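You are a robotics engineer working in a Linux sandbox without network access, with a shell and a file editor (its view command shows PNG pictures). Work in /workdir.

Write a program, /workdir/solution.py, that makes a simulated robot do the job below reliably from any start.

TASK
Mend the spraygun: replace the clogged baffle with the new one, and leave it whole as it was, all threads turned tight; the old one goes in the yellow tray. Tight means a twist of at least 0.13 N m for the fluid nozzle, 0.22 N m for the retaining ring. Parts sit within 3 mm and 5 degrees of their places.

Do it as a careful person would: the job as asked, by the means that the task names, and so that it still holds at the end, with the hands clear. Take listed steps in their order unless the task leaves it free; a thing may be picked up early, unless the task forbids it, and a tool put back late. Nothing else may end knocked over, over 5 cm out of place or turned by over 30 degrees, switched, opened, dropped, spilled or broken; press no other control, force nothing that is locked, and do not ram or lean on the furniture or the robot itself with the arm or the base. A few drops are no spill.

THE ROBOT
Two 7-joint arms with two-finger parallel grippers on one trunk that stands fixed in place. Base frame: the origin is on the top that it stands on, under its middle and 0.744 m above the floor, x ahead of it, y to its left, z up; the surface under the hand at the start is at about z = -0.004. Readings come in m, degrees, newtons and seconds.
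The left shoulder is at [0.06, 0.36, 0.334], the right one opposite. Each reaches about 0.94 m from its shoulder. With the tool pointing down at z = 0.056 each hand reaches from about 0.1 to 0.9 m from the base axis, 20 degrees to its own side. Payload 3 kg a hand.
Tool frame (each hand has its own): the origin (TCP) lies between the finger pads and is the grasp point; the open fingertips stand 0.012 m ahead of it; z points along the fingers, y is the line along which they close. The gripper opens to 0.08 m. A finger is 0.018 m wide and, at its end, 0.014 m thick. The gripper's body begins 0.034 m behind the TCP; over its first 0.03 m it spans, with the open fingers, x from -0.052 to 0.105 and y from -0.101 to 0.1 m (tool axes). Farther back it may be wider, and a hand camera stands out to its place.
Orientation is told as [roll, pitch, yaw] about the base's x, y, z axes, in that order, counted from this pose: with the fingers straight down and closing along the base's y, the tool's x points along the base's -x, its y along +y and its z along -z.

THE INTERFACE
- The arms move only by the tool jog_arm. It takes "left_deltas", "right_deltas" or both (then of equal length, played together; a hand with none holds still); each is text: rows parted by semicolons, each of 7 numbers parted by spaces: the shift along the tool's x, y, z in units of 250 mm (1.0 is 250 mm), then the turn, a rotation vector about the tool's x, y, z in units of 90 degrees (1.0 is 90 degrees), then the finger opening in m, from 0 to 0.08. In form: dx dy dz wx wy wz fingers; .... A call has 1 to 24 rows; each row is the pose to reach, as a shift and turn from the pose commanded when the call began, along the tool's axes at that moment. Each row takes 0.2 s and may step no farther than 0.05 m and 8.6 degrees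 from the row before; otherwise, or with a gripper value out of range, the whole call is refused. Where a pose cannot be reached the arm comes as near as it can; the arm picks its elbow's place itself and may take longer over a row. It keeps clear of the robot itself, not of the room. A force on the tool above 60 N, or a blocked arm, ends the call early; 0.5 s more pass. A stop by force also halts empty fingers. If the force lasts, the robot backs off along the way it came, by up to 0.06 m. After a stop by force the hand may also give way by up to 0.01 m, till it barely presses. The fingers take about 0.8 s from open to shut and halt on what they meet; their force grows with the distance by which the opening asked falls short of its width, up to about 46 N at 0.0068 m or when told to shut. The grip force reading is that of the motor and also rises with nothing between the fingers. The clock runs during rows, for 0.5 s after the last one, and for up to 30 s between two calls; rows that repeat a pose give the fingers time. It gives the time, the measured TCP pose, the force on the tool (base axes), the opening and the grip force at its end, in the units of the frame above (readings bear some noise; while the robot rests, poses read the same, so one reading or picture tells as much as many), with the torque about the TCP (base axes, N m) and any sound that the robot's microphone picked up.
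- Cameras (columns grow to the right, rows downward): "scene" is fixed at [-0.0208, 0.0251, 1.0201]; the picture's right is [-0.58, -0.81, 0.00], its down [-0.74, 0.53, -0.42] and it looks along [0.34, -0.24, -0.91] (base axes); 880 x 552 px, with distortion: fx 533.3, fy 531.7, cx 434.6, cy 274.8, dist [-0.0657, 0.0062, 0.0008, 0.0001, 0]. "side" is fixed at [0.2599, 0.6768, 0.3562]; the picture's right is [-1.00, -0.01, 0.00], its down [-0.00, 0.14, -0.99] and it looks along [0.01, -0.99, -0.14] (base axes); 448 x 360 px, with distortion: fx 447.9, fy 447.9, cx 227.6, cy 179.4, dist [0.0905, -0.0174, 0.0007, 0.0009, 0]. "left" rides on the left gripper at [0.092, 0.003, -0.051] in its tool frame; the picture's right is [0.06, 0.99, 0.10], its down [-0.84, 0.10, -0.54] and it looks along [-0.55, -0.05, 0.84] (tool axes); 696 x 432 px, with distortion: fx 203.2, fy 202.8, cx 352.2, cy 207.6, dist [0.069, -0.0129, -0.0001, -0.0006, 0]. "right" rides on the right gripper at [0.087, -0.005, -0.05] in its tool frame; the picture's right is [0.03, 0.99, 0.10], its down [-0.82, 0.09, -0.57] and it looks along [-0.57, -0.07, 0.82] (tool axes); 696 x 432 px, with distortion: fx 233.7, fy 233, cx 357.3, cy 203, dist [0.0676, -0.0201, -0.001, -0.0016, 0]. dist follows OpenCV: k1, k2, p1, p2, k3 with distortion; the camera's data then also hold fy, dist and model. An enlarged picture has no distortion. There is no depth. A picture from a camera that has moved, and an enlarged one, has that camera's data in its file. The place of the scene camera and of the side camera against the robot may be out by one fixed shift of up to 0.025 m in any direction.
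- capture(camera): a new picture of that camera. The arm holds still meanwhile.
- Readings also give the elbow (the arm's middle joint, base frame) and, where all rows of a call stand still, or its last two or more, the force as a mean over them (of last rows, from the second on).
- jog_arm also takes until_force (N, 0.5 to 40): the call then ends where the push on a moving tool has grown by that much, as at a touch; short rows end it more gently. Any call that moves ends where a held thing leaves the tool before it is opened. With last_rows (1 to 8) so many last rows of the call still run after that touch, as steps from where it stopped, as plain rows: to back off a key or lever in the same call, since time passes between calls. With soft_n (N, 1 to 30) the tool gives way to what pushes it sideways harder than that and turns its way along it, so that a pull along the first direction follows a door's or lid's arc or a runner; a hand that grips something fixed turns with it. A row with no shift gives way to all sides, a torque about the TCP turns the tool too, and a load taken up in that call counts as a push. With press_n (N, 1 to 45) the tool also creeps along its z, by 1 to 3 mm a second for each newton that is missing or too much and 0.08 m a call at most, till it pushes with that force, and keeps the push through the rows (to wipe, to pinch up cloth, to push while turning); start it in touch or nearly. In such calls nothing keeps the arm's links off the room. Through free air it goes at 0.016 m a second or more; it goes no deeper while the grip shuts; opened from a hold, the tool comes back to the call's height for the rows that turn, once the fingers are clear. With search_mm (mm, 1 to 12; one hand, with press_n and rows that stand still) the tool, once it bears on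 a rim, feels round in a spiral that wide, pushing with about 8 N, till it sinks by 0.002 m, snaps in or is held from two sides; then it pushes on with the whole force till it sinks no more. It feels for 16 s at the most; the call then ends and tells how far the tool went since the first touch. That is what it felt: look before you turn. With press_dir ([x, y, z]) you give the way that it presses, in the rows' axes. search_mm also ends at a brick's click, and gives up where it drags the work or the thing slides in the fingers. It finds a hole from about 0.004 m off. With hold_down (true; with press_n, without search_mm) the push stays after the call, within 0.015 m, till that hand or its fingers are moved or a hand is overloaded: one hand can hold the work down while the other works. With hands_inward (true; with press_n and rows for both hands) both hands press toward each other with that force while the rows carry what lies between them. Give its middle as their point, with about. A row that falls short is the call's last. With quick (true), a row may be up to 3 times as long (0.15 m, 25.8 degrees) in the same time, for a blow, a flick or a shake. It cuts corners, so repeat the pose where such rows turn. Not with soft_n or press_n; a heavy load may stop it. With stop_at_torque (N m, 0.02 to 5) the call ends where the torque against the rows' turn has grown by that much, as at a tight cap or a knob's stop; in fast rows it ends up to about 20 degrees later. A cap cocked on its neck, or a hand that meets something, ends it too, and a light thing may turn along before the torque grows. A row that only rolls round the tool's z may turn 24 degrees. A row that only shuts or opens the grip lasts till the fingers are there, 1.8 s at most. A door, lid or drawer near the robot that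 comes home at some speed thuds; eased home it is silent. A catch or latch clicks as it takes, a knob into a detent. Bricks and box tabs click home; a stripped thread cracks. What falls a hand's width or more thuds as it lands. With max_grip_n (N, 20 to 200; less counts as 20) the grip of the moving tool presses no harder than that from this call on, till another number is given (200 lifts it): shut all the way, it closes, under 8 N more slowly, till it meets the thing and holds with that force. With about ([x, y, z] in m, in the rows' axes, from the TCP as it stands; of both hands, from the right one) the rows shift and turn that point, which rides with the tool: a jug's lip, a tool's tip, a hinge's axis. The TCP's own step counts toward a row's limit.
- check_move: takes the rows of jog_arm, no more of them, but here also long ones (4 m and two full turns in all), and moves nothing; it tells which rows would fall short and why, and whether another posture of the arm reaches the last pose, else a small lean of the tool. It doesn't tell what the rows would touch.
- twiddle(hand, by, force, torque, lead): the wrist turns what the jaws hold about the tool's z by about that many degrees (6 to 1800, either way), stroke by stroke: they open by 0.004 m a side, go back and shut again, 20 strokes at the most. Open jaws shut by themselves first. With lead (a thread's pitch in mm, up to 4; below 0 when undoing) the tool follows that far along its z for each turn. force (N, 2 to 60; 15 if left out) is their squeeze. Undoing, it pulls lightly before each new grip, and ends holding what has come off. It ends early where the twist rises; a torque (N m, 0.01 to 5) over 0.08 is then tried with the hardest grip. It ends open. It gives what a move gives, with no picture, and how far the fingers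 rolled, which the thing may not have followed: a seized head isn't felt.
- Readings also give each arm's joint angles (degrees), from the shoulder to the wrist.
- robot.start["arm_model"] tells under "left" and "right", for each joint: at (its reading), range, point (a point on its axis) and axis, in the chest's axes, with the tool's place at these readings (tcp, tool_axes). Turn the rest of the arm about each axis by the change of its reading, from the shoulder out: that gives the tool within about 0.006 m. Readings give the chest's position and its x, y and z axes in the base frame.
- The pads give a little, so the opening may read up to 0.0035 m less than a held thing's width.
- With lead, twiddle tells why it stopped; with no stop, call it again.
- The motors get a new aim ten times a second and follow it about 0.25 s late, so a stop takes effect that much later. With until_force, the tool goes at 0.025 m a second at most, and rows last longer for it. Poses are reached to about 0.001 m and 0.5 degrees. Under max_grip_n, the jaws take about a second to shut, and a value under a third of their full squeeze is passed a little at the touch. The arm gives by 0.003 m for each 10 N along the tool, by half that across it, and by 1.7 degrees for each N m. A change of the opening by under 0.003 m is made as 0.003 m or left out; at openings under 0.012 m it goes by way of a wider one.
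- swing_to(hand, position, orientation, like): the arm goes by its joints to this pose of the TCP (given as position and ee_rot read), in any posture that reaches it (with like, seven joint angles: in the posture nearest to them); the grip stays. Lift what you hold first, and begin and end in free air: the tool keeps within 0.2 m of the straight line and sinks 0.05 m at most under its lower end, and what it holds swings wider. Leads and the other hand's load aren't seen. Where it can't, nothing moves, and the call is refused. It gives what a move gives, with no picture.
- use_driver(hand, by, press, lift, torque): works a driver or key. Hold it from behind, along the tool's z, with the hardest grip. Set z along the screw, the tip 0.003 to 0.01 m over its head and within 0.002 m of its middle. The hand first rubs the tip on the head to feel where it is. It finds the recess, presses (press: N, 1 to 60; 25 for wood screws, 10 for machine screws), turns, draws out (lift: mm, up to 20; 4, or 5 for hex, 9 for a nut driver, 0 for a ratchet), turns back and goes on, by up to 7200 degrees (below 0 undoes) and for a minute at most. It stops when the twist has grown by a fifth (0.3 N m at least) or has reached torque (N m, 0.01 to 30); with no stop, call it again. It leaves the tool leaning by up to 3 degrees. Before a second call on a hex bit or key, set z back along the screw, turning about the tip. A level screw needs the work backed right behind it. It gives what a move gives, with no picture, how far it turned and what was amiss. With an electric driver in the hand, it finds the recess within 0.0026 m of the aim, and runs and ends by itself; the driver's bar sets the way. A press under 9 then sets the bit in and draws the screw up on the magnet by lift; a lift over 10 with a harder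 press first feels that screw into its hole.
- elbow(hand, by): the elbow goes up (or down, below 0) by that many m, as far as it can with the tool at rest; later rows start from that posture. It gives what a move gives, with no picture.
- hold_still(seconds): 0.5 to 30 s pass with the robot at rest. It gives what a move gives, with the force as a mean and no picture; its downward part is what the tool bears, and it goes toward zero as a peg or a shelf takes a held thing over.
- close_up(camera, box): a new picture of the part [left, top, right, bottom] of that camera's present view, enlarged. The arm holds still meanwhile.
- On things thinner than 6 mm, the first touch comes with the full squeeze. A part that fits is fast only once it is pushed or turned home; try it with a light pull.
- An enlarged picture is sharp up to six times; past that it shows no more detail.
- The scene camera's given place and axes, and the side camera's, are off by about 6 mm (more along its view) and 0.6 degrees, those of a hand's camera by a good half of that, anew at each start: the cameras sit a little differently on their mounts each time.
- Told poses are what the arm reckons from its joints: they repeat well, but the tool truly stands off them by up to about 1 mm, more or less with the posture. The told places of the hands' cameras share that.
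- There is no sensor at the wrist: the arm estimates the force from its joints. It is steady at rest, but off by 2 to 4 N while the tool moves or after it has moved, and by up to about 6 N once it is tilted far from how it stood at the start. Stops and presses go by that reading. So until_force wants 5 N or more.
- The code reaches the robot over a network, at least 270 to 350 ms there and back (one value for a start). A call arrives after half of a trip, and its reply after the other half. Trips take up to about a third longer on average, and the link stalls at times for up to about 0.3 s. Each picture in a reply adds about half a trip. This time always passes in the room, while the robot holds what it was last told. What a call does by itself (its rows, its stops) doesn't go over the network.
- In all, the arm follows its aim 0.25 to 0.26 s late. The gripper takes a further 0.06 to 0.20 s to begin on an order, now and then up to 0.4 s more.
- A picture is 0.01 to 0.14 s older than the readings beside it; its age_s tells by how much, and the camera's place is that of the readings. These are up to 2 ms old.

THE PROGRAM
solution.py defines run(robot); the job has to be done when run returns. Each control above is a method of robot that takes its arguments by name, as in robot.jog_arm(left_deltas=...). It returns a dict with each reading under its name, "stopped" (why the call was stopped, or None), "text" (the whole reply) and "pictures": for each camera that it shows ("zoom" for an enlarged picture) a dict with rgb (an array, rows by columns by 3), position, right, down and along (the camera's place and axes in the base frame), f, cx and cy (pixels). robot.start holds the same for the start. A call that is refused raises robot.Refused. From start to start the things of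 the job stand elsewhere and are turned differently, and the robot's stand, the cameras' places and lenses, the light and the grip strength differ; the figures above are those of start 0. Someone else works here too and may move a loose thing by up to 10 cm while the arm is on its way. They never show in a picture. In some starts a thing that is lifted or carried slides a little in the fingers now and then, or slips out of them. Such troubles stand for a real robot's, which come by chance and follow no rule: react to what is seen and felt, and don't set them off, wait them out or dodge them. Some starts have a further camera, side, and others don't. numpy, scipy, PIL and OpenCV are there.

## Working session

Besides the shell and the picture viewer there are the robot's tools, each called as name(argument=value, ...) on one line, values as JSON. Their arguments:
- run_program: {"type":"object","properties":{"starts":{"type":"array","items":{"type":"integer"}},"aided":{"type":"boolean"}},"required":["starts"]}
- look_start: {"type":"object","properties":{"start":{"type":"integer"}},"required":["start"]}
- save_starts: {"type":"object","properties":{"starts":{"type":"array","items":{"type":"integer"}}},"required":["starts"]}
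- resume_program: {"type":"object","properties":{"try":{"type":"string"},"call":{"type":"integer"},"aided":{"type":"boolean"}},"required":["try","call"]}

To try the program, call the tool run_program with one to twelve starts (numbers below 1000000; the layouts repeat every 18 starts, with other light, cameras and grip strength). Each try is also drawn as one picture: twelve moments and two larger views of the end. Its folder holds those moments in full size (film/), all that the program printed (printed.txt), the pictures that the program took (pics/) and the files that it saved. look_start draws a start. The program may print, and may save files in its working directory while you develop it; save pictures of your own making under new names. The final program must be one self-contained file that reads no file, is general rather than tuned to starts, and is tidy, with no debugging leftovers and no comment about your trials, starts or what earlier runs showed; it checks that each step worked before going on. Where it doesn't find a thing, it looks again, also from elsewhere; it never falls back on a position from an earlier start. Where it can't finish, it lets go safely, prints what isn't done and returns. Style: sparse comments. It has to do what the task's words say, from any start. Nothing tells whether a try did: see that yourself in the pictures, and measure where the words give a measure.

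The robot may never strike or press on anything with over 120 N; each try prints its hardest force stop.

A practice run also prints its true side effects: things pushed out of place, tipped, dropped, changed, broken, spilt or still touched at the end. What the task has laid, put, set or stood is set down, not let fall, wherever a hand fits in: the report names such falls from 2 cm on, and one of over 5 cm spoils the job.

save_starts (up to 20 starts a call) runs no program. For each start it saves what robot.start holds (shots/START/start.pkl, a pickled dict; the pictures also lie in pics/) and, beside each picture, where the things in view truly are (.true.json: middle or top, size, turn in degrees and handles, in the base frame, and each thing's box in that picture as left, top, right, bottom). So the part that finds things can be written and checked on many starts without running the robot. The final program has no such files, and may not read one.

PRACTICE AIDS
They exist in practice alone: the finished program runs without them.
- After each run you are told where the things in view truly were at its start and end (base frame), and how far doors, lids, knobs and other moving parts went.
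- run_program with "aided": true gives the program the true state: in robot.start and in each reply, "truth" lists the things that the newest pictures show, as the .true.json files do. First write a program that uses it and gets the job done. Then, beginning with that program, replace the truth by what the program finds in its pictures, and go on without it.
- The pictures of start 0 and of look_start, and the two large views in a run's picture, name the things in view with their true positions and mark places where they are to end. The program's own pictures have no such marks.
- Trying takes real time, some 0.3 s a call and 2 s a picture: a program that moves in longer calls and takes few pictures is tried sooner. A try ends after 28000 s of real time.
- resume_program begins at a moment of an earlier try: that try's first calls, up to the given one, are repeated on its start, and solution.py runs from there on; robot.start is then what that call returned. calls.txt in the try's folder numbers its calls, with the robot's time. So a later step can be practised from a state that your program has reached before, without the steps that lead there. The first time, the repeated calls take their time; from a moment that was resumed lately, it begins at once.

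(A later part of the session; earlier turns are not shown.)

```bash
cd /workdir && cat dev/src/d_arm.py
```

```text
# ---------------------------------------------------------------- the robot

class Solid:
    """An obstacle: a box whose upright corners may be rounded, or only its wall, with padding all round."""

    def __init__(self, centre, half, axes=None, corner=0.0, wall=None, padding=0.0):
        self.centre, self.half = np.array(centre, float), np.array(half, float)
        self.axes = np.eye(3) if axes is None else axes
        self.corner, self.wall, self.padding = corner, wall, padding

    @classmethod
    def between(cls, low, high, origin=(0, 0, 0), axes=None, scale=1.0, corner=0.0):
        low, high = np.array(low) * scale, np.array(high) * scale
        axes = np.eye(3) if axes is None else axes
        return cls(origin + axes @ (low + high) / 2, (high - low) / 2, axes, corner * scale)

    @classmethod
    def post(cls, foot, radius, height, axes=None):
        return cls.between((-radius, -radius, 0), (radius, radius, height), foot, axes, corner=radius)

    @classmethod
    def rod(cls, a, b, radius):
        return cls((a + b) / 2, X_AXIS * np.linalg.norm(b - a) / 2, np.linalg.svd([b - a])[2].T, padding=radius)

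    def carried(self, point, axes):
        return Solid(point + axes @ self.centre, self.half, axes @ self.axes, self.corner)

    def filling(self):
        points = self.centre + grid(*[np.linspace(-1, 1, 11)] * 3) * (self.half + self.padding) @ self.axes.T
        return points[self.contains(points)]

    def contains(self, points):
        return self.distance(points) < 0.4 * MM

    def distance(self, points):
        out = np.abs((points - self.centre) @ self.axes) - self.half
        a, b, up = out[..., 0] + self.corner, out[..., 1] + self.corner, out[..., 2]
        side = np.hypot(np.maximum(a, 0), np.maximum(b, 0)) + np.minimum(np.maximum(a, b), 0) - self.corner
        if self.wall:
            side = np.abs(side + self.wall / 2) - self.wall / 2
        return np.hypot(np.maximum(side, 0), np.maximum(up, 0)) + np.minimum(np.maximum(side, up), 0) - self.padding


def box_skin(low, high, spacing, taper=1.0):
    points = grid(*(np.linspace(a, b, 2 + int((b - a) / spacing)) for a, b in zip(low, high)))
    points = points[np.any(np.isclose(points, low) | np.isclose(points, high), axis=1)]
    points[:, 0] *= np.interp(points[:, 2], (low[2], high[2]), (1, taper))
    return points


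FULL_OPENING = 0.08
PAD_MIDDLE, PAD_HALF = 0.003, 0.009
FINGER_SKIN = MM * np.vstack([box_skin((-9, 0, -5), (9, 14, 12), 5), box_skin((-10, 10, -18), (10, 21, -10), 8),
                              box_skin((-11, 10, -34), (11, 26, -22), 8)])
HAND_SKIN = MM * np.vstack([
    box_skin((-30, -102, -109), (30, 102, -34), 11, taper=0.65), box_skin((-36, 30, -142), (36, 90, -112), 21),
    box_skin((-6, -104, -126), (6, -44, -110), 21), box_skin((-53, -17, -82), (-35, 17, -45), 13),
    *(circle(44, UP * z, 18)[0] for z in (-112, -135, -160)), np.linspace((38, 0, -88), (74, 0, -72), 5),
    *(along_edges([(96, y, -47), (113, y, -69), (89, y, -86), (73, y, -63)], 7)[0] for y in (-15, 0, 15))])
MAST = [Solid.post((0, 0, -0.02), 0.055, 0.062), Solid.post((0, 0, 0.04), 0.047, 0.05),
        Solid.between((-0.108, -0.029, 0.085), (0.076, 0.029, 0.11)),
        Solid.post((-0.002, 0, 0.1), 0.02, 1.0, turn(Y_AXIS * -10.5))]
PEDESTALS = [solid for y in (0.36, -0.36) for solid in (
    Solid.between((-0.1, y - 0.095, -0.02), (0.135, y + 0.095, 0.04), corner=0.05),
    Solid.between((-0.085, y - 0.075, 0.0), (0.13, y + 0.075, 0.15), corner=0.06),
    Solid.post((0.06, y, 0.15), 0.07, 0.1), Solid.post((0.06, y, 0.25), 0.09, 0.16))]
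KEPT_CLEAR = [Solid.post((0.06, y, 0.04), 0.099, 0.37) for y in (0.36, -0.36)]
FOOTPLATES = [Solid.between((-0.102, y - 0.097, -0.02), (0.162, y + 0.097, 0.003)) for y in (0.36, -0.36)]


def finger_skin(opening):
    one = FINGER_SKIN + Y_AXIS * opening / 2
    return np.vstack([one, one * [1, -1, 1]])


def finger_solids(opening):
    return [Solid((0, side * (opening / 2 + y), z), half) for side in (-1, 1)
            for y, z, half in ((0.007, 0.003, (0.009, 0.007, 0.0092)), (0.017, -0.02, (0.01, 0.009, 0.015)))]


def squared_up(hold):
    """A body in the tool's frame, as the jaws centre it."""
    hold = hold.moved(twist=np.degrees(np.cross(hold.axes[:, 2], unit(hold.axes[:, 2] * [1, 0, 1]))))
    return hold.moved(-Y_AXIS * hold.middle[1])


def hold_at(body, point, axes):
    return squared_up(Body(body.shape, axes.T @ (body.origin - point), axes.T @ body.axes, body.scale))


def upright_tilt(hold):
    return np.degrees(np.arctan2(hold.axes[0, 2], -hold.axes[2, 2]))


Posture = namedtuple("Posture", "q spare miss links")


class Chain:
    """An arm's kinematics."""

    STRETCHED = 42
    RADII = np.array([0.06, 0.06, 0.058, 0.058, 0.042, 0.052, 0.05])

    def __init__(self, model, chest, sign):
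        self.sign = sign
        self.at, self.limits = np.array(model["at"]), np.array(model["range"])
        self.points, self.axes = np.array(model["point"]) + chest, unit(np.array(model["axis"]))
        self.tcp, self.tool = np.array(model["tcp"]) + chest, np.array(model["tool_axes"]).T

    def forward(self, q):
        """Joint points, joint axes, the TCP and the tool's axes."""
        rotation, shift = np.eye(3), np.zeros(3)
        points, axes = np.empty((7, 3)), np.empty((7, 3))
        for i in range(7):
            points[i], axes[i] = rotation @ self.points[i] + shift, rotation @ self.axes[i]
            step = turn(axes[i] * (q[i] - self.at[i]))
            rotation, shift = step @ rotation, step @ (shift - points[i]) + points[i]
        return points, axes, rotation @ self.tcp + shift, rotation @ self.tool

    def easy_yaw(self, point):
        """The yaw that leaves the wrist in the middle of its range."""
        return bearing(point[:3] - self.points[0]) + self.sign * self.limits[6].mean()

    @staticmethod
    def error(pose, state):
        return np.r_[pose[:3] - state[2], 0.2 * cv2.Rodrigues(tool_axes(pose) @ state[3].T)[0].ravel()]

    def step(self, q, state, error):
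        points, axes, tcp, _ = state
        jacobian = np.radians(np.vstack([np.cross(axes, tcp - points).T, 0.2 * axes.T]))
        goal, free = q, np.ones(7, bool)
        while True:
            part = jacobian * free
            wanted = goal + part.T @ np.linalg.solve(part @ part.T + 1e-8 * np.eye(6), error - jacobian @ (goal - q))
            goal = np.clip(wanted, *self.limits.T)
            if np.all(goal == wanted):
                return q + (goal - q) / max(1, np.abs(goal - q).max() / 25)
            free &= goal == wanted

    def trace(self, q, poses):
        """Follows poses with the least turning of the joints, as the robot does."""
        postures, state = [], self.forward(q)
        for pose in poses:
            error = self.error(pose, state)
            for _ in range(4):
                q = self.step(q, state, error)
                state = self.forward(q)
                error = self.error(pose, state)
                if np.linalg.norm(error) < 0.002:
                    break
            spare = min((q - self.limits[:, 0]).min(), (self.limits[:, 1] - q).min(), (q[3] - self.STRETCHED) / 4)
            postures.append(Posture(q, spare, max(0, np.linalg.norm(error) - 0.002), self.links(*state)))
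        return postures

    def upright(self, pose, swivel=0):
        """The posture for a high pose that has the elbow over the arm, or swivelled to one side."""
        azimuth = bearing(pose[:3] - self.points[0])
        q = np.array([swivel - self.sign * azimuth, -25, -swivel, 128, 0, 77, self.sign * (pose[3] - azimuth)])
        return self.trace(q, [pose] * 3)[-1]

    def links(self, points, axes, tcp, tool):
        """The ends of rods that cover the arm, from the shoulder to the hand."""
        shoulder, upper, elbow, wrist = points[[0, 2, 3, 5]]
        back, side = axes[4] * np.sign(axes[4] @ (elbow - wrist)), -self.sign * axes[5]
        return np.array([(shoulder - 0.07 * axes[1], shoulder + 0.07 * axes[1]), (shoulder, upper),
                         (elbow - 0.06 * axes[3], elbow + 0.06 * axes[3]), (wrist + 0.31 * back, wrist + 0.18 * back),
                         (wrist + 0.18 * back + 0.05 * side, wrist + 0.085 * side), (wrist, wrist + 0.08 * side),
                         (tcp - 0.24 * tool[:, 2], tcp - 0.15 * tool[:, 2])])


class Camera:
    """A camera, with a correction (a shift and a turn in its own axes) of the place that is told for it."""

    def __init__(self, robot, name):
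        self.robot, self.name = robot, name
        self.first = View.of(robot.start["pictures"][name])
        self.correction = np.zeros(6)
        self.grey = np.full(3, 128.0)

    def told(self):
        return self.first

    @staticmethod
    def nudged(view, axes, correction):
        return view.placed(view.origin + axes @ correction[:3], turn(axes @ correction[3:6]) @ view.axes)

    def corrected(self, view):
        view = self.nudged(view, self.told().axes, self.correction)
        view.grey = self.grey
        return view

    def capture(self):
        return self.corrected(View.of(self.robot.capture(camera=self.name)["pictures"][self.name]))

    def close_up(self, point, half):
        """An enlarged view of what lies round a point, or None if that is out of sight."""
        view = self.corrected(self.told())
        if not view.shows(point, 3):
            return None
        along = unit(point - view.origin)
        across = unit(np.cross(along, view.axes[:, :2].T))
        uv = view.project(point + half * np.vstack([across, -across]))
        low = np.clip(np.floor(uv.min(0)), 0, view.size - 17)
        high = np.clip(np.ceil(uv.max(0)), low + 16, view.size)
        box = [int(v) for v in (*low, *high)]
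        return self.corrected(View.of(self.robot.close_up(camera=self.name, box=box)["pictures"]["zoom"]))


class HandCamera(Camera):
    def __init__(self, robot, arm):
        super().__init__(robot, arm.side)
        self.arm = arm
        self.mount = self.in_tool_frame(self.first)

    def in_tool_frame(self, view):
        return view.placed(self.arm.axes.T @ (view.origin - self.arm.point), self.arm.axes.T @ view.axes)

    def told_at(self, point, axes):
        return self.mount.placed(point + axes @ self.mount.origin, axes @ self.mount.axes)

    def told(self):
        return self.told_at(self.arm.point, self.arm.axes)

    def sight_pads(self):
        """Shifts the camera till it sees the finger pads where they are; gives the sightings."""
        arm, axes = self.arm, self.told().axes
        pads = [Body(shape, arm.point + arm.axes[:, 1] * side * arm.width / 2, arm.axes)
                for side, shape in PAD_SHAPES.items()]
        views = [self.close_up(pad.middle, 0.03).facing(pad.middle, 0.03, 0.25 * MM) for pad in pads]
        edges = [Edges(view, contrast=0.05) for view in views]

        def scene(x):
            return [(e, self.nudged(view, axes, np.r_[x, 0, 0, 0]), pad) for e, view, pad in zip(edges, views, pads)]

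        def support(shift):
            return sum(e.support(pad.moved(-axes @ shift)) for e, pad in zip(rough, pads))

        rough = [Edges(view.facing(pad.middle, 0.03, 0.5 * MM), contrast=0.1) for view, pad in zip(views, pads)]
        shifts = [axes.T @ (pad.origin - body.origin) for e, pad in zip(rough, pads) for _, body, _ in e.search(
            [pad.moved(e.view.axes[:, 2] * depth) for depth in np.arange(-0.016, 0.017, 0.001)], 0.013)]
        self.correction[:3] += refine(scene, [0.01] * 3, start=max(shifts, key=support))
        return [(e, e.view, axes, pad) for e, pad in zip(edges, pads) if e.support(pad) > 0.35]


class Arm:
    """One arm. Rows count from the commanded pose, so an estimate of that is kept as the aim."""

    TOUCH_N = 7

    def __init__(self, robot, side, readings):
        self.robot, self.side, self.readings = robot, side, readings
        self.sign = 1 if side == "left" else -1
        self.chain = Chain(robot.start["arm_model"][side], np.array(robot.start["chest position"]), self.sign)
        self.camera = HandCamera(robot, self)
        self.aim_point, self.aim_axes = self.point, self.axes
        self.opening = FULL_OPENING
        self.load = None
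        self.gun = None

    def read(self, name):
        return np.array(self.readings[f"{self.side}_{name}"], float)

    @property
    def point(self):
        return self.read("position")

    @property
    def axes(self):
        return Rotation.from_euler("xyz", self.read("ee_rot"), degrees=True).as_matrix() @ FINGERS_DOWN

    @property
    def joints(self):
        return self.read("joint angles")

    @property
    def width(self):
        return float(self.read("grip_width"))

    @property
    def pose(self):
        axes = self.aim_axes
        tilt = np.degrees(np.arctan2(axes[2, 0], -axes[2, 2]))
        wound = bearing(self.point - self.chain.points[0]) + self.sign * self.joints[6]
        return make_pose(self.aim_point, wound + wrap(bearing(axes[:, 1]) - 90 - wound), tilt)

    def solids(self):
        hand = finger_solids(self.width) + [Solid.between((-0.02, -0.1, -0.11), (0.02, 0.1, -0.036))]
        links = self.chain.links(*self.chain.forward(self.joints))
        return ([solid.carried(self.point, self.axes) for solid in hand]
                + [Solid.rod(*ends, radius) for ends, radius in zip(links, Chain.RADII)])

    def unwound(self, pose):
        easy = self.chain.easy_yaw(pose)
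        return make_pose(pose[:3], easy + wrap(pose[3] - easy), pose[4])

    def mirrored(self, left_pose):
        return self.unwound(np.array(left_pose) * [1, self.sign, 1, self.sign, 1])

    def carried(self, hold):
        return Body(hold.shape, self.point + self.axes @ hold.origin, self.axes @ hold.axes, hold.scale)

    def take_in(self, reply, trust):
        """Keeps a reply's readings, and draws the aim toward the measured pose by the share trust."""
        self.readings.update({k: v for k, v in reply.items() if k.startswith(("left_", "right_"))})
        miss, twist = self.point - self.aim_point, turn_vector(self.axes @ self.aim_axes.T)
        if reply["stopped"] or np.linalg.norm(miss) > 0.003 or np.linalg.norm(twist) > 1.5:
            trust = 1.0
        self.aim_point, self.aim_axes = self.aim_point + trust * miss, turn(trust * twist) @ self.aim_axes
        if self.load and ("left the tool" in (reply["stopped"] or "") or self.width < 0.5 * self.load.width * MM):
            part, self.load = self.load, None
            part.body, part.fallen = self.carried(part.hold), True
            raise Trouble(f"the {part.name} slipped out of the fingers")
        return reply["stopped"]

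    def rows(self, poses):
        rows, twist = [], np.zeros(3)
        for pose in poses:
            shift = self.aim_axes.T @ (pose[:3] - self.aim_point) / 0.25
            short = turn_vector(self.aim_axes.T @ tool_axes(pose)) / 90
            twist = short + 4 * unit(short) * np.round((twist - short) @ unit(short) / 4)
            rows.append(" ".join(f"{v:.6f}" for v in (*shift, *twist, self.opening)))
        return {f"{self.side}_deltas": "; ".join(rows)}

    @staticmethod
    def steps(waypoints, stride, swing=7.5):
        poses = []
        for a, b in zip(waypoints, waypoints[1:]):
            n = int(np.ceil(max(np.linalg.norm(b[:3] - a[:3]) / stride, np.linalg.norm(b[3:] - a[3:]) / swing, 1)))
            poses += [a + (b - a) * (i + 1) / n for i in range(n)]
        return poses

    def follow(self, waypoints, stride=0.04, swing=7.5, trust=0.5, **options):
        """Goes through the waypoints; gives the reason if it was stopped."""
        poses = self.steps([self.pose, *waypoints], stride, swing)
        while poses:
            batch = (self.steps([self.pose, poses[0]], max(stride, 0.01) * 1.15, swing * 1.03) + poses[1:])
            batch, poses = batch[:24], batch[24:]
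            reply = self.robot.jog_arm(**self.rows(batch), **options)
            self.aim_point, self.aim_axes = batch[-1][:3], tool_axes(batch[-1])
            stopped = self.take_in(reply, trust)
            if stopped:
                return stopped
            if np.linalg.norm(self.point - batch[-1][:3]) > 0.01:
                return "the pose is out of reach"
        return None

    def move(self, *waypoints, stride=0.04):
        stopped = self.follow(waypoints, stride)
        if stopped:
            raise Trouble(f"the {self.side} arm was stopped: {stopped}")

    def settle(self, pose):
        for _ in range(3):
            if np.linalg.norm(self.point - pose[:3]) < 0.6 * MM:
                return
            self.move(pose, stride=0.01)

    def feel(self, pose, stride=0.002, force=TOUCH_N):
        """Creeps toward a pose; tells whether it touched something on the way."""
        return bool(self.follow([pose], stride, trust=0.2, until_force=force))

    def ease_to(self, pose, stride):
        """Goes to a pose unless something is in the way; a touch counts only if it is felt again."""
        for force in (self.TOUCH_N + 1, self.TOUCH_N + 4):
            if not self.feel(pose, stride, force):
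                return True
            self.move(shifted(self.pose, 0.003 * unit(self.point - pose[:3])))
        return False

    def stand(self, rows=1, **options):
        text = "; ".join([f"0 0 0 0 0 0 {self.opening:.4f}"] * rows)
        reply = self.robot.jog_arm(**{f"{self.side}_deltas": text}, **options)
        self.take_in(reply, float("press_n" in options))
        return reply

    def open(self, opening=FULL_OPENING):
        self.load, self.opening = None, min(opening, FULL_OPENING)
        for _ in range(3):
            if abs(self.width - self.opening) < 0.0032:
                return
            self.stand()

    def shut(self, force):
        self.opening = 0.0
        for _ in range(3):
            self.stand(2, max_grip_n=force)
            if self.read("grip_force") > 0.4 * force:
                break
        return self.width

    def can_follow(self, waypoints):
        """Asks the robot whether a way is in reach and clear of its own body."""
        poses = self.steps([self.pose, *waypoints], 1.0, 80)
        try:
            return "every row is in reach" in self.robot.check_move(**self.rows(poses[:24]))["text"]
        except self.robot.Refused:
            return False

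    def swing(self, pose, q):
        """Goes by the joints from one high pose to another; tells whether it could."""
        angles = Rotation.from_matrix(tool_axes(pose) @ FINGERS_DOWN).as_euler("xyz", degrees=True)
        try:
            reply = self.robot.swing_to(hand=self.side, position=pose[:3].tolist(), orientation=angles.tolist(),
                                        like=q.tolist())
        except self.robot.Refused:
            return False
        self.aim_point, self.aim_axes = pose[:3], tool_axes(pose)
        return not self.take_in(reply, 0.0)

    def twiddle(self, **order):
        self.load = None
        reply = self.robot.twiddle(hand=self.side, **order)
        self.take_in(reply, 1.0)
        self.opening = 0.0 if self.read("grip_force") > 5 else min(self.width, FULL_OPENING)
        return abs(float(reply.get("fingers rolled", 0.0))), reply["stopped"] or ""
```

```bash
cd /workdir && cat dev/src/e_bench.py
```

```text
# ---------------------------------------------------------------- the bench

CELL = 0.002
NECK_HEIGHT, BLOCK_HEIGHT, PLATE_HEIGHT = 0.137, 0.014, 0.005
GUN_BOXES = [((back * MM, -half * MM, low * MM), (front * MM, half * MM, high * MM)) for back, front, half, low, high in (
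    (17, 129, 42, 0, 5), (54, 93, 19, 0, 74), (65, 80, 26, 0, 26), (-28, 43, 12, 20, 108), (-53, 0, 9, 45, 122),
    (0, 96, 10, 20, 104), (0, 128, 10, 20, 66), (0, 161, 8, 25, 48))]
TRAY_SIZE, TRAY_FLOOR = np.array([0.126, 0.096, 0.024]), 0.004
EASEL_RUN, EASEL_RISE, EASEL_DEPTH = 0.362, 0.627, 0.46


def plan_grid(centre, half_x, half_y, z):
    xs, ys = (middle + np.arange(-half, half, CELL) for middle, half in zip(centre, (half_x, half_y)))
    return grid(xs, ys, [z]).reshape(len(xs), len(ys), 3)


def work_area(z):
    return plan_grid((0.3, 0), 0.46, 0.66, z)


def smoothed(plan, sigma):
    return cv2.GaussianBlur(plan.astype(np.float32), (0, 0), sigma / CELL)


def peaks(plan, points, apart, least):
    """(height, point) of a map's peaks, the highest first."""
    tops = (plan == ndimage.maximum_filter(plan, 2 * round(apart / CELL) + 1)) & (plan > least)
    return sorted(zip(plan[tops], points[tops]), key=lambda peak: -peak[0])


class Bench:
    """What stands on the table, as far as it has been seen."""

    def __init__(self):
        self.table, self.scale = 0.0, 1.05
        self.gun = self.tray = None
        self.easel, self.tins = [], []
        self.ring = Part("retaining ring", RING_SHAPE, BLUE, 38.5, tip=11, seat=-7, leans=(0, 90, 180),
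                         thread=Thread(1.25, 4.5, 0.36))
        self.cap = Part("air cap", CAP_SHAPE, BRASS, 24.4, tip=5.5, seat=10.3, period=180,
                        leans=(0, 95, 135, 180))
        self.nozzle = Part("fluid nozzle", NOZZLE_SHAPE, STEEL, 16.8, tip=11.8, foot=8.7, seat=1.6,
                           leans=(95, 133, 53), thread=Thread(1.0, 2.7, 0.2))
        self.old, self.new = (Part(name, BAFFLE_SHAPE, colour, 24.7, tip=2.2, period=30, leans=(0, 90), grip=25)
                              for name, colour in (("clogged baffle", RED), ("new baffle", WHITE)))
        self.parts = [self.ring, self.cap, self.nozzle, self.old, self.new]
        self.head = Part("gun's head", Shape.stack((CAP_SHAPE, self.cap.seat), (RING_SHAPE, self.ring.seat)), BLUE,
                         period=180)
        self.block = Part("nozzle rest", BLOCK_SHAPE, WOOD, period=180)

    def seat(self, part, gun=None):
        gun = gun or self.gun
        return Body(part.shape, gun.on_axis(part.seat), self.head.body.axes, self.scale)

    def cap_turn(self, body):
        return wrap(body.yaw - self.head.body.yaw, 180)

    def on_gun(self, body):
        return level_gap(body.middle, self.gun.origin) < 0.02 and abs(body.middle[2] - self.gun.origin[2]) < 0.07

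    def fitted(self):
        return [part for part in self.parts if part.body and self.on_gun(part.body)]

    def stacked(self, part):
        """A part, and those that stand on it or under it."""
        return [other for other in self.parts if other.body and level_gap(other.body.middle, part.body.middle) < 0.014
                and self.on_gun(other.body) == self.on_gun(part.body)]

    def in_tray(self, point, margin=0.0):
        return self.tray is not None and np.all(np.abs((point - self.tray.centre) @ self.tray.axes)[:2]
                                                < TRAY_SIZE[:2] / 2 - margin)

    def gun_solids(self):
        foot = self.gun.origin - UP * NECK_HEIGHT * self.scale
        return [Solid.between(*box, foot, self.gun.axes, self.scale) for box in GUN_BOXES] + [
            Solid.post(self.gun.on_axis(-30), 0.016 * self.scale, 0.028 * self.scale)]

    def block_solids(self):
        top = self.block.body
        return [Solid.between((-0.027, -0.018, -BLOCK_HEIGHT), (0.027, 0.018, -0.001), top.origin, top.axes,
                              self.scale)] if top else []

    def posts(self, parts):
        return [Solid.post(part.body.on_axis(part.shape.low), (part.shape.radius - 1) * self.scale * MM,
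                           (part.shape.high - part.shape.low - 2) * self.scale * MM, part.body.axes)
                for part in parts if part.body]

    def solids(self, skip=()):
        """What a hand must keep clear of, but for the robot itself."""
        return ((self.gun_solids() if self.gun else []) + self.block_solids() + self.easel + self.tins
                + [self.tray] * bool(self.tray) + self.posts(part for part in self.parts if part not in skip))

    def floor(self, point):
        """The point on the table, or on the low thing there, under a point."""
        tops = [self.table + TRAY_FLOOR * self.in_tray(point)]
        tops += [solid.centre[2] + solid.half[2] for solid in self.gun_solids()[:1] + self.block_solids() + FOOTPLATES
                 if solid.distance(np.array([*point[:2], solid.centre[2]])) < 0]
        return np.array([*point[:2], max(tops)])

    def lies(self, part, point):
        """The ways in which a part can rest at about a point."""
        if part is self.block:
            return part.resting(np.array([*point[:2], self.table + BLOCK_HEIGHT * self.scale]), self.scale)
        bodies = part.resting(self.floor(point), self.scale)
        for rest in (self.block, self.new, self.old):
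            if part is self.nozzle and rest.body and level_gap(rest.body.origin, point) < 0.03:
                bodies.insert(0, Body(part.shape, rest.body.on_axis(rest.shape.high - part.foot), scale=self.scale))
        return [body for body in bodies if not self.on_gun(body)]

    def head_places(self, views):
        """Where blue and brass lie together in the most views."""
        points = work_area(self.table + (NECK_HEIGHT + 0.017) * self.scale)
        plans = []
        for view in views:
            tones = view.tones(points)
            plans.append(np.sqrt(smoothed(BLUE.mask(tones), 0.014) * smoothed(BRASS.mask(tones), 0.014)))
        spread = [ndimage.maximum_filter(np.minimum(plan, 0.2), round(0.09 / CELL)) for plan in plans]
        found = [(height, point, i) for i, plan in enumerate(plans)
                 for height, point in peaks((plan == ndimage.maximum_filter(plan, 21)) * (plan > 0.08)
                                            * (plan + sum(spread) - spread[i]), points, 0.02, 0.08)]
        return sorted(found, key=lambda item: -item[0])

    def likely_places(self, part, views):
        """Patches of a part's colour and size that stand out on most sides."""
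        radius = part.shape.radius * self.scale * MM
        points = work_area(self.table + 0.01)
        known = [other.body.middle for other in self.parts + [self.block] if other.body and other is not part]
        tall = (self.easel[:1] + self.tins + self.gun_solids()[1:] + MAST + PEDESTALS
                + self.posts(other for other in self.parts if other is not part))
        found = []
        for i, view in enumerate(views):
            plan, coloured = np.log(view.sample(points) + np.float32(15)), part.colour.mask(view.tones(points))
            sides = []
            for side in map(heading, range(0, 360, 30)):
                def at(share, layer):
                    return np.roll(layer, np.rint(side[:2] * share * radius / CELL).astype(int), (0, 1))
                sides.append(np.max([np.abs(at(share, plan) - at(1.7, plan)).max(-1) * at(share, coloured)
                                     * (at(1.7, plan)[..., 1] > 3) for share in (0.3, 0.8)], axis=0))
            score = smoothed(np.sort(np.minimum(sides, 0.4), axis=0)[1:7].mean(0), CELL)
            clutter = view.without(tall).sample(points).max(-1) == 0
            for height, point in peaks(score * np.where(clutter, 0.3, 1), points, 1.5 * radius, 0.03)[:20]:
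                taken = (any(np.linalg.norm(point - other) < 0.018 for other in known)
                         or part is self.block and self.in_tray(point, -0.025))
                far = max(0, level_gap(point, (part.body or self.gun).origin) - 0.25)
                found.append((height * 0.3 ** taken / (1 + 8 * far), point, i))
        return sorted(((height + 0.5 * sum(other[0] for other in found if other[2] != i and level_gap(other[1], point) < 0.02),
                        point, i) for height, point, i in found), key=lambda item: -item[0])

    def find_gun(self, head, views):
        """The gun points from its head toward the dark plate of its stand."""
        plate = grid(np.linspace(0.022, 0.124, 18), np.linspace(-0.039, 0.039, 14), [PLATE_HEIGHT - NECK_HEIGHT])
        yaws = np.arange(0, 360, 2.0)
        points = np.array([head.origin + plate * head.scale @ turn(UP * yaw).T for yaw in yaws])
        tones = [view.without(MAST + FOOTPLATES + PEDESTALS).tones(points) for view in views]
        score = sum(DARK.mask(t).mean(1) - BARE.mask(t).mean(1) for t in tones)
        yaw = yaws[np.argmax(ndimage.gaussian_filter1d(score, 2, mode="wrap"))]
        to_horns = wrap(head.yaw - yaw, 180)
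        self.gun = Body(NECK_SHAPE, head.origin, turn(UP * (yaw + to_horns * (abs(to_horns) < 20))), head.scale)

    def find_tray(self, views, near=None):
        z = self.table + TRAY_SIZE[2] / 2
        points = work_area(z) if near is None else plan_grid(near, 0.22, 0.22, z)
        tones = [view.tones(points) for view in views]
        yellow = np.mean([cv2.morphologyEx(YELLOW.mask(t).astype(np.float32), cv2.MORPH_CLOSE, np.ones((7, 7)))
                          for t in tones], axis=0)
        bare = np.mean([BARE.mask(t) for t in tones], axis=0, dtype=np.float32)
        steps = np.arange(-48, 49) * CELL
        offsets = grid(steps, steps, [0]).reshape(97, 97, 3)
        best = (0.3, None)
        for yaw in range(0, 180, 4):
            outside = Solid((0, 0, 0), (*TRAY_SIZE[:2] / 2, 1), turn(UP * yaw), 0.012).distance(offsets)
            inner = np.clip(0.5 - outside / 0.012, 0, 1)
            rim = np.clip(1 - np.abs(outside - 0.014) / 0.008, 0, 1)
            score = (cv2.filter2D(yellow, -1, (inner - rim) / inner.sum())
                     - cv2.filter2D(bare, -1, 0.5 * inner / inner.sum()))
            cell = np.unravel_index(score.argmax(), score.shape)
            if score[cell] > best[0]:
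                best = (score[cell], Solid(points[cell], TRAY_SIZE / 2, turn(UP * yaw), 0.012, wall=0.006))
        self.tray = best[1] or self.tray
        return best[1] is not None

    def find_easel(self, views):
        """Fits the leaning sheet of the leaflet, starting from straight edges on the table."""
        rim = along_edges([(-0.5, 0, 0), (0.5, 0, 0), (0.5, EASEL_RUN, EASEL_RISE), (-0.5, EASEL_RUN, EASEL_RISE)], 0.06)
        face = grid(np.linspace(-0.47, 0.47, 9), np.linspace(0.05, 0.95, 6)) @ [[1, 0, 0], [0, EASEL_RUN, EASEL_RISE]]
        points = plan_grid(self.gun.origin, 0.6, 0.6, self.table)
        sheets = []
        for view in views:
            plan = cv2.cvtColor(view.sample(points), cv2.COLOR_RGB2GRAY)
            for line in cv2.createLineSegmentDetector(scale=0.5).detect(plan)[0].reshape(-1, 2, 2):
                a, b = points[0, 0] + np.c_[line[:, ::-1], [0, 0]] * CELL
                along = unit(b - a) * np.sign(np.cross(b - a, a - self.gun.origin)[2])
                if 0.08 < level_gap(a, b) < 0.5 and abs(wrap(bearing(along) - self.gun.yaw, 180)) < 40:
                    sheets += [((a + b) / 2 + along * shift, turn(UP * bearing(along)), width)
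                               for width in np.arange(0.38, 0.465, 0.012) for shift in np.arange(-0.2, 0.2, 0.01)
                               if abs(shift) < (width - level_gap(a, b)) / 2 + 0.02]
        if not sheets:
            return
        origins, axes, widths = (np.array(column) for column in zip(*sheets))
        rims, tangents, faces = (np.einsum("nij,mj->nmi", axes, p) * widths[:, None, None] for p in (*rim, face))
        score = 0
        for view in views:
            edges, open_view = Edges(view), view.without(MAST + PEDESTALS + FOOTPLATES)
            field = edges.field * (cv2.erode(open_view.rgb.max(-1), np.ones((7, 7))) > 0)[..., None]
            uv, normals = edges.outline(origins[:, None] + rims, tangents)
            codes = view.sample(origins[:, None] + rims, cv2.GaussianBlur(field, (0, 0), 2))
            tones = open_view.tones(origins[:, None] + faces)
            score += 7 * widths * (codes * direction_code(normals[..., 0], normals[..., 1])).sum(-1).mean(1)
            score += 0.2 * (tones[..., 2] > 1.25).mean(1) - 0.3 * BARE.mask(tones).mean(1)
        if score.max() > 0.3:
            self.set_easel(*sheets[score.argmax()])

    def set_easel(self, origin, axes, width):
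        slope = axes @ turn(X_AXIS * np.degrees(np.arctan2(EASEL_RISE, EASEL_RUN)))
        self.easel = [Solid.between((-0.52, -0.02, -0.25), (0.52, 0.73, 0.01), origin, slope, width),
                      Solid.between((-0.52, 0.25, 0), (0.52, EASEL_DEPTH, 0.45), origin, axes, width)]

    def find_tins(self, views):
        """A tin shows as a big patch of blue."""
        points = plan_grid(self.gun.origin, 0.7, 0.7, self.table + 0.09)
        plans = [smoothed(BLUE.mask(view.without(self.easel[:1] + MAST + FOOTPLATES).tones(points)), 0.045)
                 for view in views]
        self.tins = [Solid.post(self.floor(point), 0.075, 0.14)
                     for _, point in peaks(np.max(plans, axis=0), points, 0.1, 0.1)
                     if level_gap(point, self.gun.origin) > 0.35]

    def free_spots(self, views):
        """Bare places on the table near the gun."""
        points = plan_grid(self.gun.origin, 0.3, 0.3, self.table)
        bare = np.mean([smoothed(BARE.mask(view.tones(points)), 0.02) ** 4 for view in views], axis=0)
        points, bare = points[::8, ::8].reshape(-1, 3), bare[::8, ::8].ravel()
        bare *= np.linalg.norm((points - self.gun.origin)[:, :2], axis=1) < 0.3
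        return points[bare >= min(0.5, 0.7 * bare.max())]
```

```bash
cd /workdir && cat dev/mk.sh dev/build.py && cat dev/debug.py && cat dev/logger.py && cat dev/t_drop.py
```

```text
#!/bin/bash
# usage: mk.sh script "list" [args]  -> runs on two cpus
export OMP_NUM_THREADS=1 OPENBLAS_NUM_THREADS=1; cd /workdir/dev; python3 build.py >/dev/null
s=$1; l=$2; shift; shift
timeout 560 python3 $s "list($l)[0::2]" "$@" > /tmp/m0.txt 2>&1 &
timeout 560 python3 $s "list($l)[1::2]" "$@" > /tmp/m1.txt 2>&1; wait; cat /tmp/m0.txt /tmp/m1.txt
import glob,sys
src=''.join(open(f).read() for f in sorted(glob.glob('/workdir/dev/src/*.py'))).rstrip()+'\n'
open('/workdir/dev/sol.py','w').write(src)
if len(sys.argv)>1:
    extra='' if sys.argv[1]=='final' else '\n\n'+open('/workdir/dev/logger.py').read()+''.join('\n\n'+open(f).read() for f in sys.argv[1:] if f!='log')
    open('/workdir/solution.py','w').write(src+extra)
print(len(src.splitlines()),'lines')
import time as _time, os as _os
np.set_printoptions(precision=1,suppress=True,linewidth=200)
_os.makedirs('fit',exist_ok=True)
_dbg=open('debug.txt','w'); _R=[None]
def _say(*a): print('[%d]'%_R[0].n,*a,file=_dbg,flush=True)
_print=print
def print(*a,**k):
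    _print(*a,**k)
    if 'file' not in k: _say('##',*a)
_spot=spot
def spot(view,guesses,colour,within,normal,give,twists,screens=()):
    t=_time.process_time(); r=_spot(view,guesses,colour,within,normal,give,twists,screens); b=r.body
    name={id(RING_SHAPE):'ring',id(CAP_SHAPE):'cap',id(NOZZLE_SHAPE):'nozzle',id(BAFFLE_SHAPE):'baffle',id(BLOCK_SHAPE):'block'}.get(id(b.shape),'head')
    import sys; who=sys._getframe(1).f_code.co_name
    _say(who,name,'sup %.2f'%r.support,'o',b.origin*1000,'d',(b.origin-guesses[0].origin)*1000,'lean %.1f yaw %.1f s %.3f rng %.2f n %d t %.1f'%(upright_tilt(b) if 'hand' in who else b.lean,b.yaw,b.scale,view.range_to(b.middle),len(guesses),_time.process_time()-t))
    e=r.edges; im=np.clip(e.view.rgb,0,255).astype(np.uint8)[...,::-1]; k=400/im.shape[0]
    im=cv2.resize(im,(400,400),interpolation=cv2.INTER_CUBIC); uv,n=e.of_body(b,screens)
    if len(uv):
        for p,q in zip((uv+.5)*k-.5,e.across(uv,n,np.linspace(-1,1,5)).max(1)): cv2.circle(im,(int(p[0]*16),int(p[1]*16)),8,(0,255,0) if q>.4 else (0,0,255),-1,cv2.LINE_AA,4)
    cv2.putText(im,'%.2f'%r.support,(3,395),0,0.6,(255,0,255),2)
    cv2.imwrite('fit/%04d_%s_%s.jpg'%(_R[0].n,name,who.split('_')[-1]),im)
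    _R[0].note('spot',name=name,who=who,support=r.support,body=(b.origin,b.axes,b.scale),cam=(view.origin,view.axes,view.grey),guess=(guesses[0].origin,guesses[0].axes))
    return r
def _trace(cls,name,fmt):
    f=getattr(cls,name)
    def g(self,*a,**k):
        t=_time.process_time(); r=f(self,*a,**k)
        m=fmt(self,a,k,r)
        if m is not None: _say(name,*m,*(['t %.1f'%(_time.process_time()-t)] if _time.process_time()-t>1 else []))
        return r
    setattr(cls,name,g)
_P=lambda p:np.r_[p[:3]*1000,p[3:]]
_trace(Arm,'twiddle',lambda s,a,k,r:(s.side,k,r,s.point*1000,'w %.1f'%(s.width*1000)))
_trace(Arm,'shut',lambda s,a,k,r:(s.side,'w %.1f'%(r*1000),s.read('grip_force'),s.point*1000))
_trace(Arm,'feel',lambda s,a,k,r:(s.side,'TOUCH',(s.point-a[0][:3])*1000,s.read('force')) if r else None)
_trace(Job,'lower',lambda s,a,k,r:(type(a[1]).__name__,r,'off',(a[0].point-a[2][:3])*1000,_P(a[2])))
_trace(Job,'reach_for',lambda s,a,k,r:(a[0].name,r.arm.side,round(r.cost),r.short,_P(r.way[-1]),r.arm.joints))
_trace(Eyes,'measure_head',lambda s,a,k,r:(a[0].side,len(a[1]),r and (r.origin*1000,round(r.yaw,1),round(r.scale,3)),_P(a[0].camera.correction)))
_trace(Eyes,'take_stock',lambda s,a,k,r:('table %.1f gun %.1f'%(s.bench.table*1000,s.bench.gun.yaw),_P(s.cameras[0].correction),'easel',[(e.centre*1000,round(bearing(e.axes[:,0]))) for e in s.bench.easel[1:]]))
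_trace(Bench,'find_tray',lambda s,a,k,r:(r,r and (s.tray.centre*1000,round(bearing(s.tray.axes[:,0])))))
_trace(Hands,'travel',lambda s,a,k,r:None if r else ('FAILED',a[0].side,_P(s.failures[-1][1]),_R[0].last['text'][:200] if 'short' in _R[0].last['text'] else 'model'))
_trace(Arm,'can_follow',lambda s,a,k,r:None if r else (s.side,_P(a[0][-1]),len(a[0]),_R[0].last['text'].split('(',1)[-1][:80]))
_trace(Job,'carry',lambda s,a,k,r:(type(r.place).__name__,round(r.cost),_P(r.way[-1])))
_trace(Eyes,'look_in_hand',lambda s,a,k,r:('=> o',a[0].load.hold.origin*1000,'lean %.1f'%upright_tilt(a[0].load.hold)))
def run(robot):
    _R[0]=_Logged(robot); _run(_R[0]); _say('cpu',_time.process_time())
import pickle as _pickle, traceback as _tb
_CAP=800
class _Logged:
    def __init__(s,robot):
        s._r=robot; s.start=robot.start; s.Refused=robot.Refused; s.n=0; s.f=open('log.pkl','wb'); s._put('start',{},robot.start)
    def _put(s,name,kw,r):
        if isinstance(r,dict):
            r=dict(r); r['pictures']={c:{**p,'rgb':cv2.imencode('.png',p['rgb'])[1]} for c,p in r.get('pictures',{}).items()}
        _pickle.dump((name,kw,r),s.f); s.f.flush()
    def note(s,tag,**kw): s._put('note',kw,tag)
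    def __getattr__(s,name):
        def call(**kw):
            s.n+=1
            if s.n>_CAP or __import__('time').process_time()>400: raise RuntimeError('debug cap')
            try: r=getattr(s._r,name)(**kw)
            except s.Refused as e:
                s._put(name,kw,'REFUSED '+str(e)); print('REFUSED',name,e); raise
            s._put(name,kw,r); s.last=r; return r
        return call
_run=globals().get('run')
def run(robot):
    _run(_Logged(robot))
import sys; sys.path.insert(0,'/workdir/dev')
from mock import *
def scenario(seed,verbose=False):
    rng=np.random.default_rng(seed); n=seed%18; R,J,B=make(n); J.ATTEMPTS=6
    name=['ring','cap','nozzle','old','new'][seed//18%5]; part=getattr(B,name); out=[]
    lean=rng.choice(part.leans,p={'ring':[.5,.3,.2],'cap':[.3,.5,.15,.05],'nozzle':[.5,.45,.05]}.get(name,[.8,.2]))
    def drop(q):
        while True:
            p=B.gun.origin+[*rng.normal(0,.06,2),0]; c=[b for b in q.resting(B.floor(p),B.scale) if abs(b.lean-lean)<1]; b=c[rng.integers(len(c))]
            if p[0]>-.01 and min(s.distance(b.world(b.shape.skin)+UP*.001).min() for s in B.solids([q])+MAST+PEDESTALS)>0: out.append(B.gun.local(p)[:2].round()); return b
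    grab=R.grab
    def g(k):
        grab(k)
        if R.held[1] is part and not out: R.drops[R.picks]=drop; R.log.clear()
    R.grab=g
    steps=J.steps(); keep={'ring':[0,2,9],'cap':[0,2,3,8],'nozzle':[0,2,3,4],'old':[0,2,3,4,5],'new':[0,2,3,4,5,6]}[name]; J.steps=lambda:[steps[i] for i in keep]
    ok,said,t=play(R,J)
    if not ok or verbose or len(R.log)>7: print(seed,n,name,lean,out,'OK' if ok else 'FAIL','cpu %.0f'%t,''.join(R.log)[:200],[s[:44] for s in said[1:2]],flush=True)
    else: print('.',end='',flush=True)
if __name__=='__main__':
    for seed in eval(sys.argv[1]): scenario(seed,len(sys.argv)>2)
```

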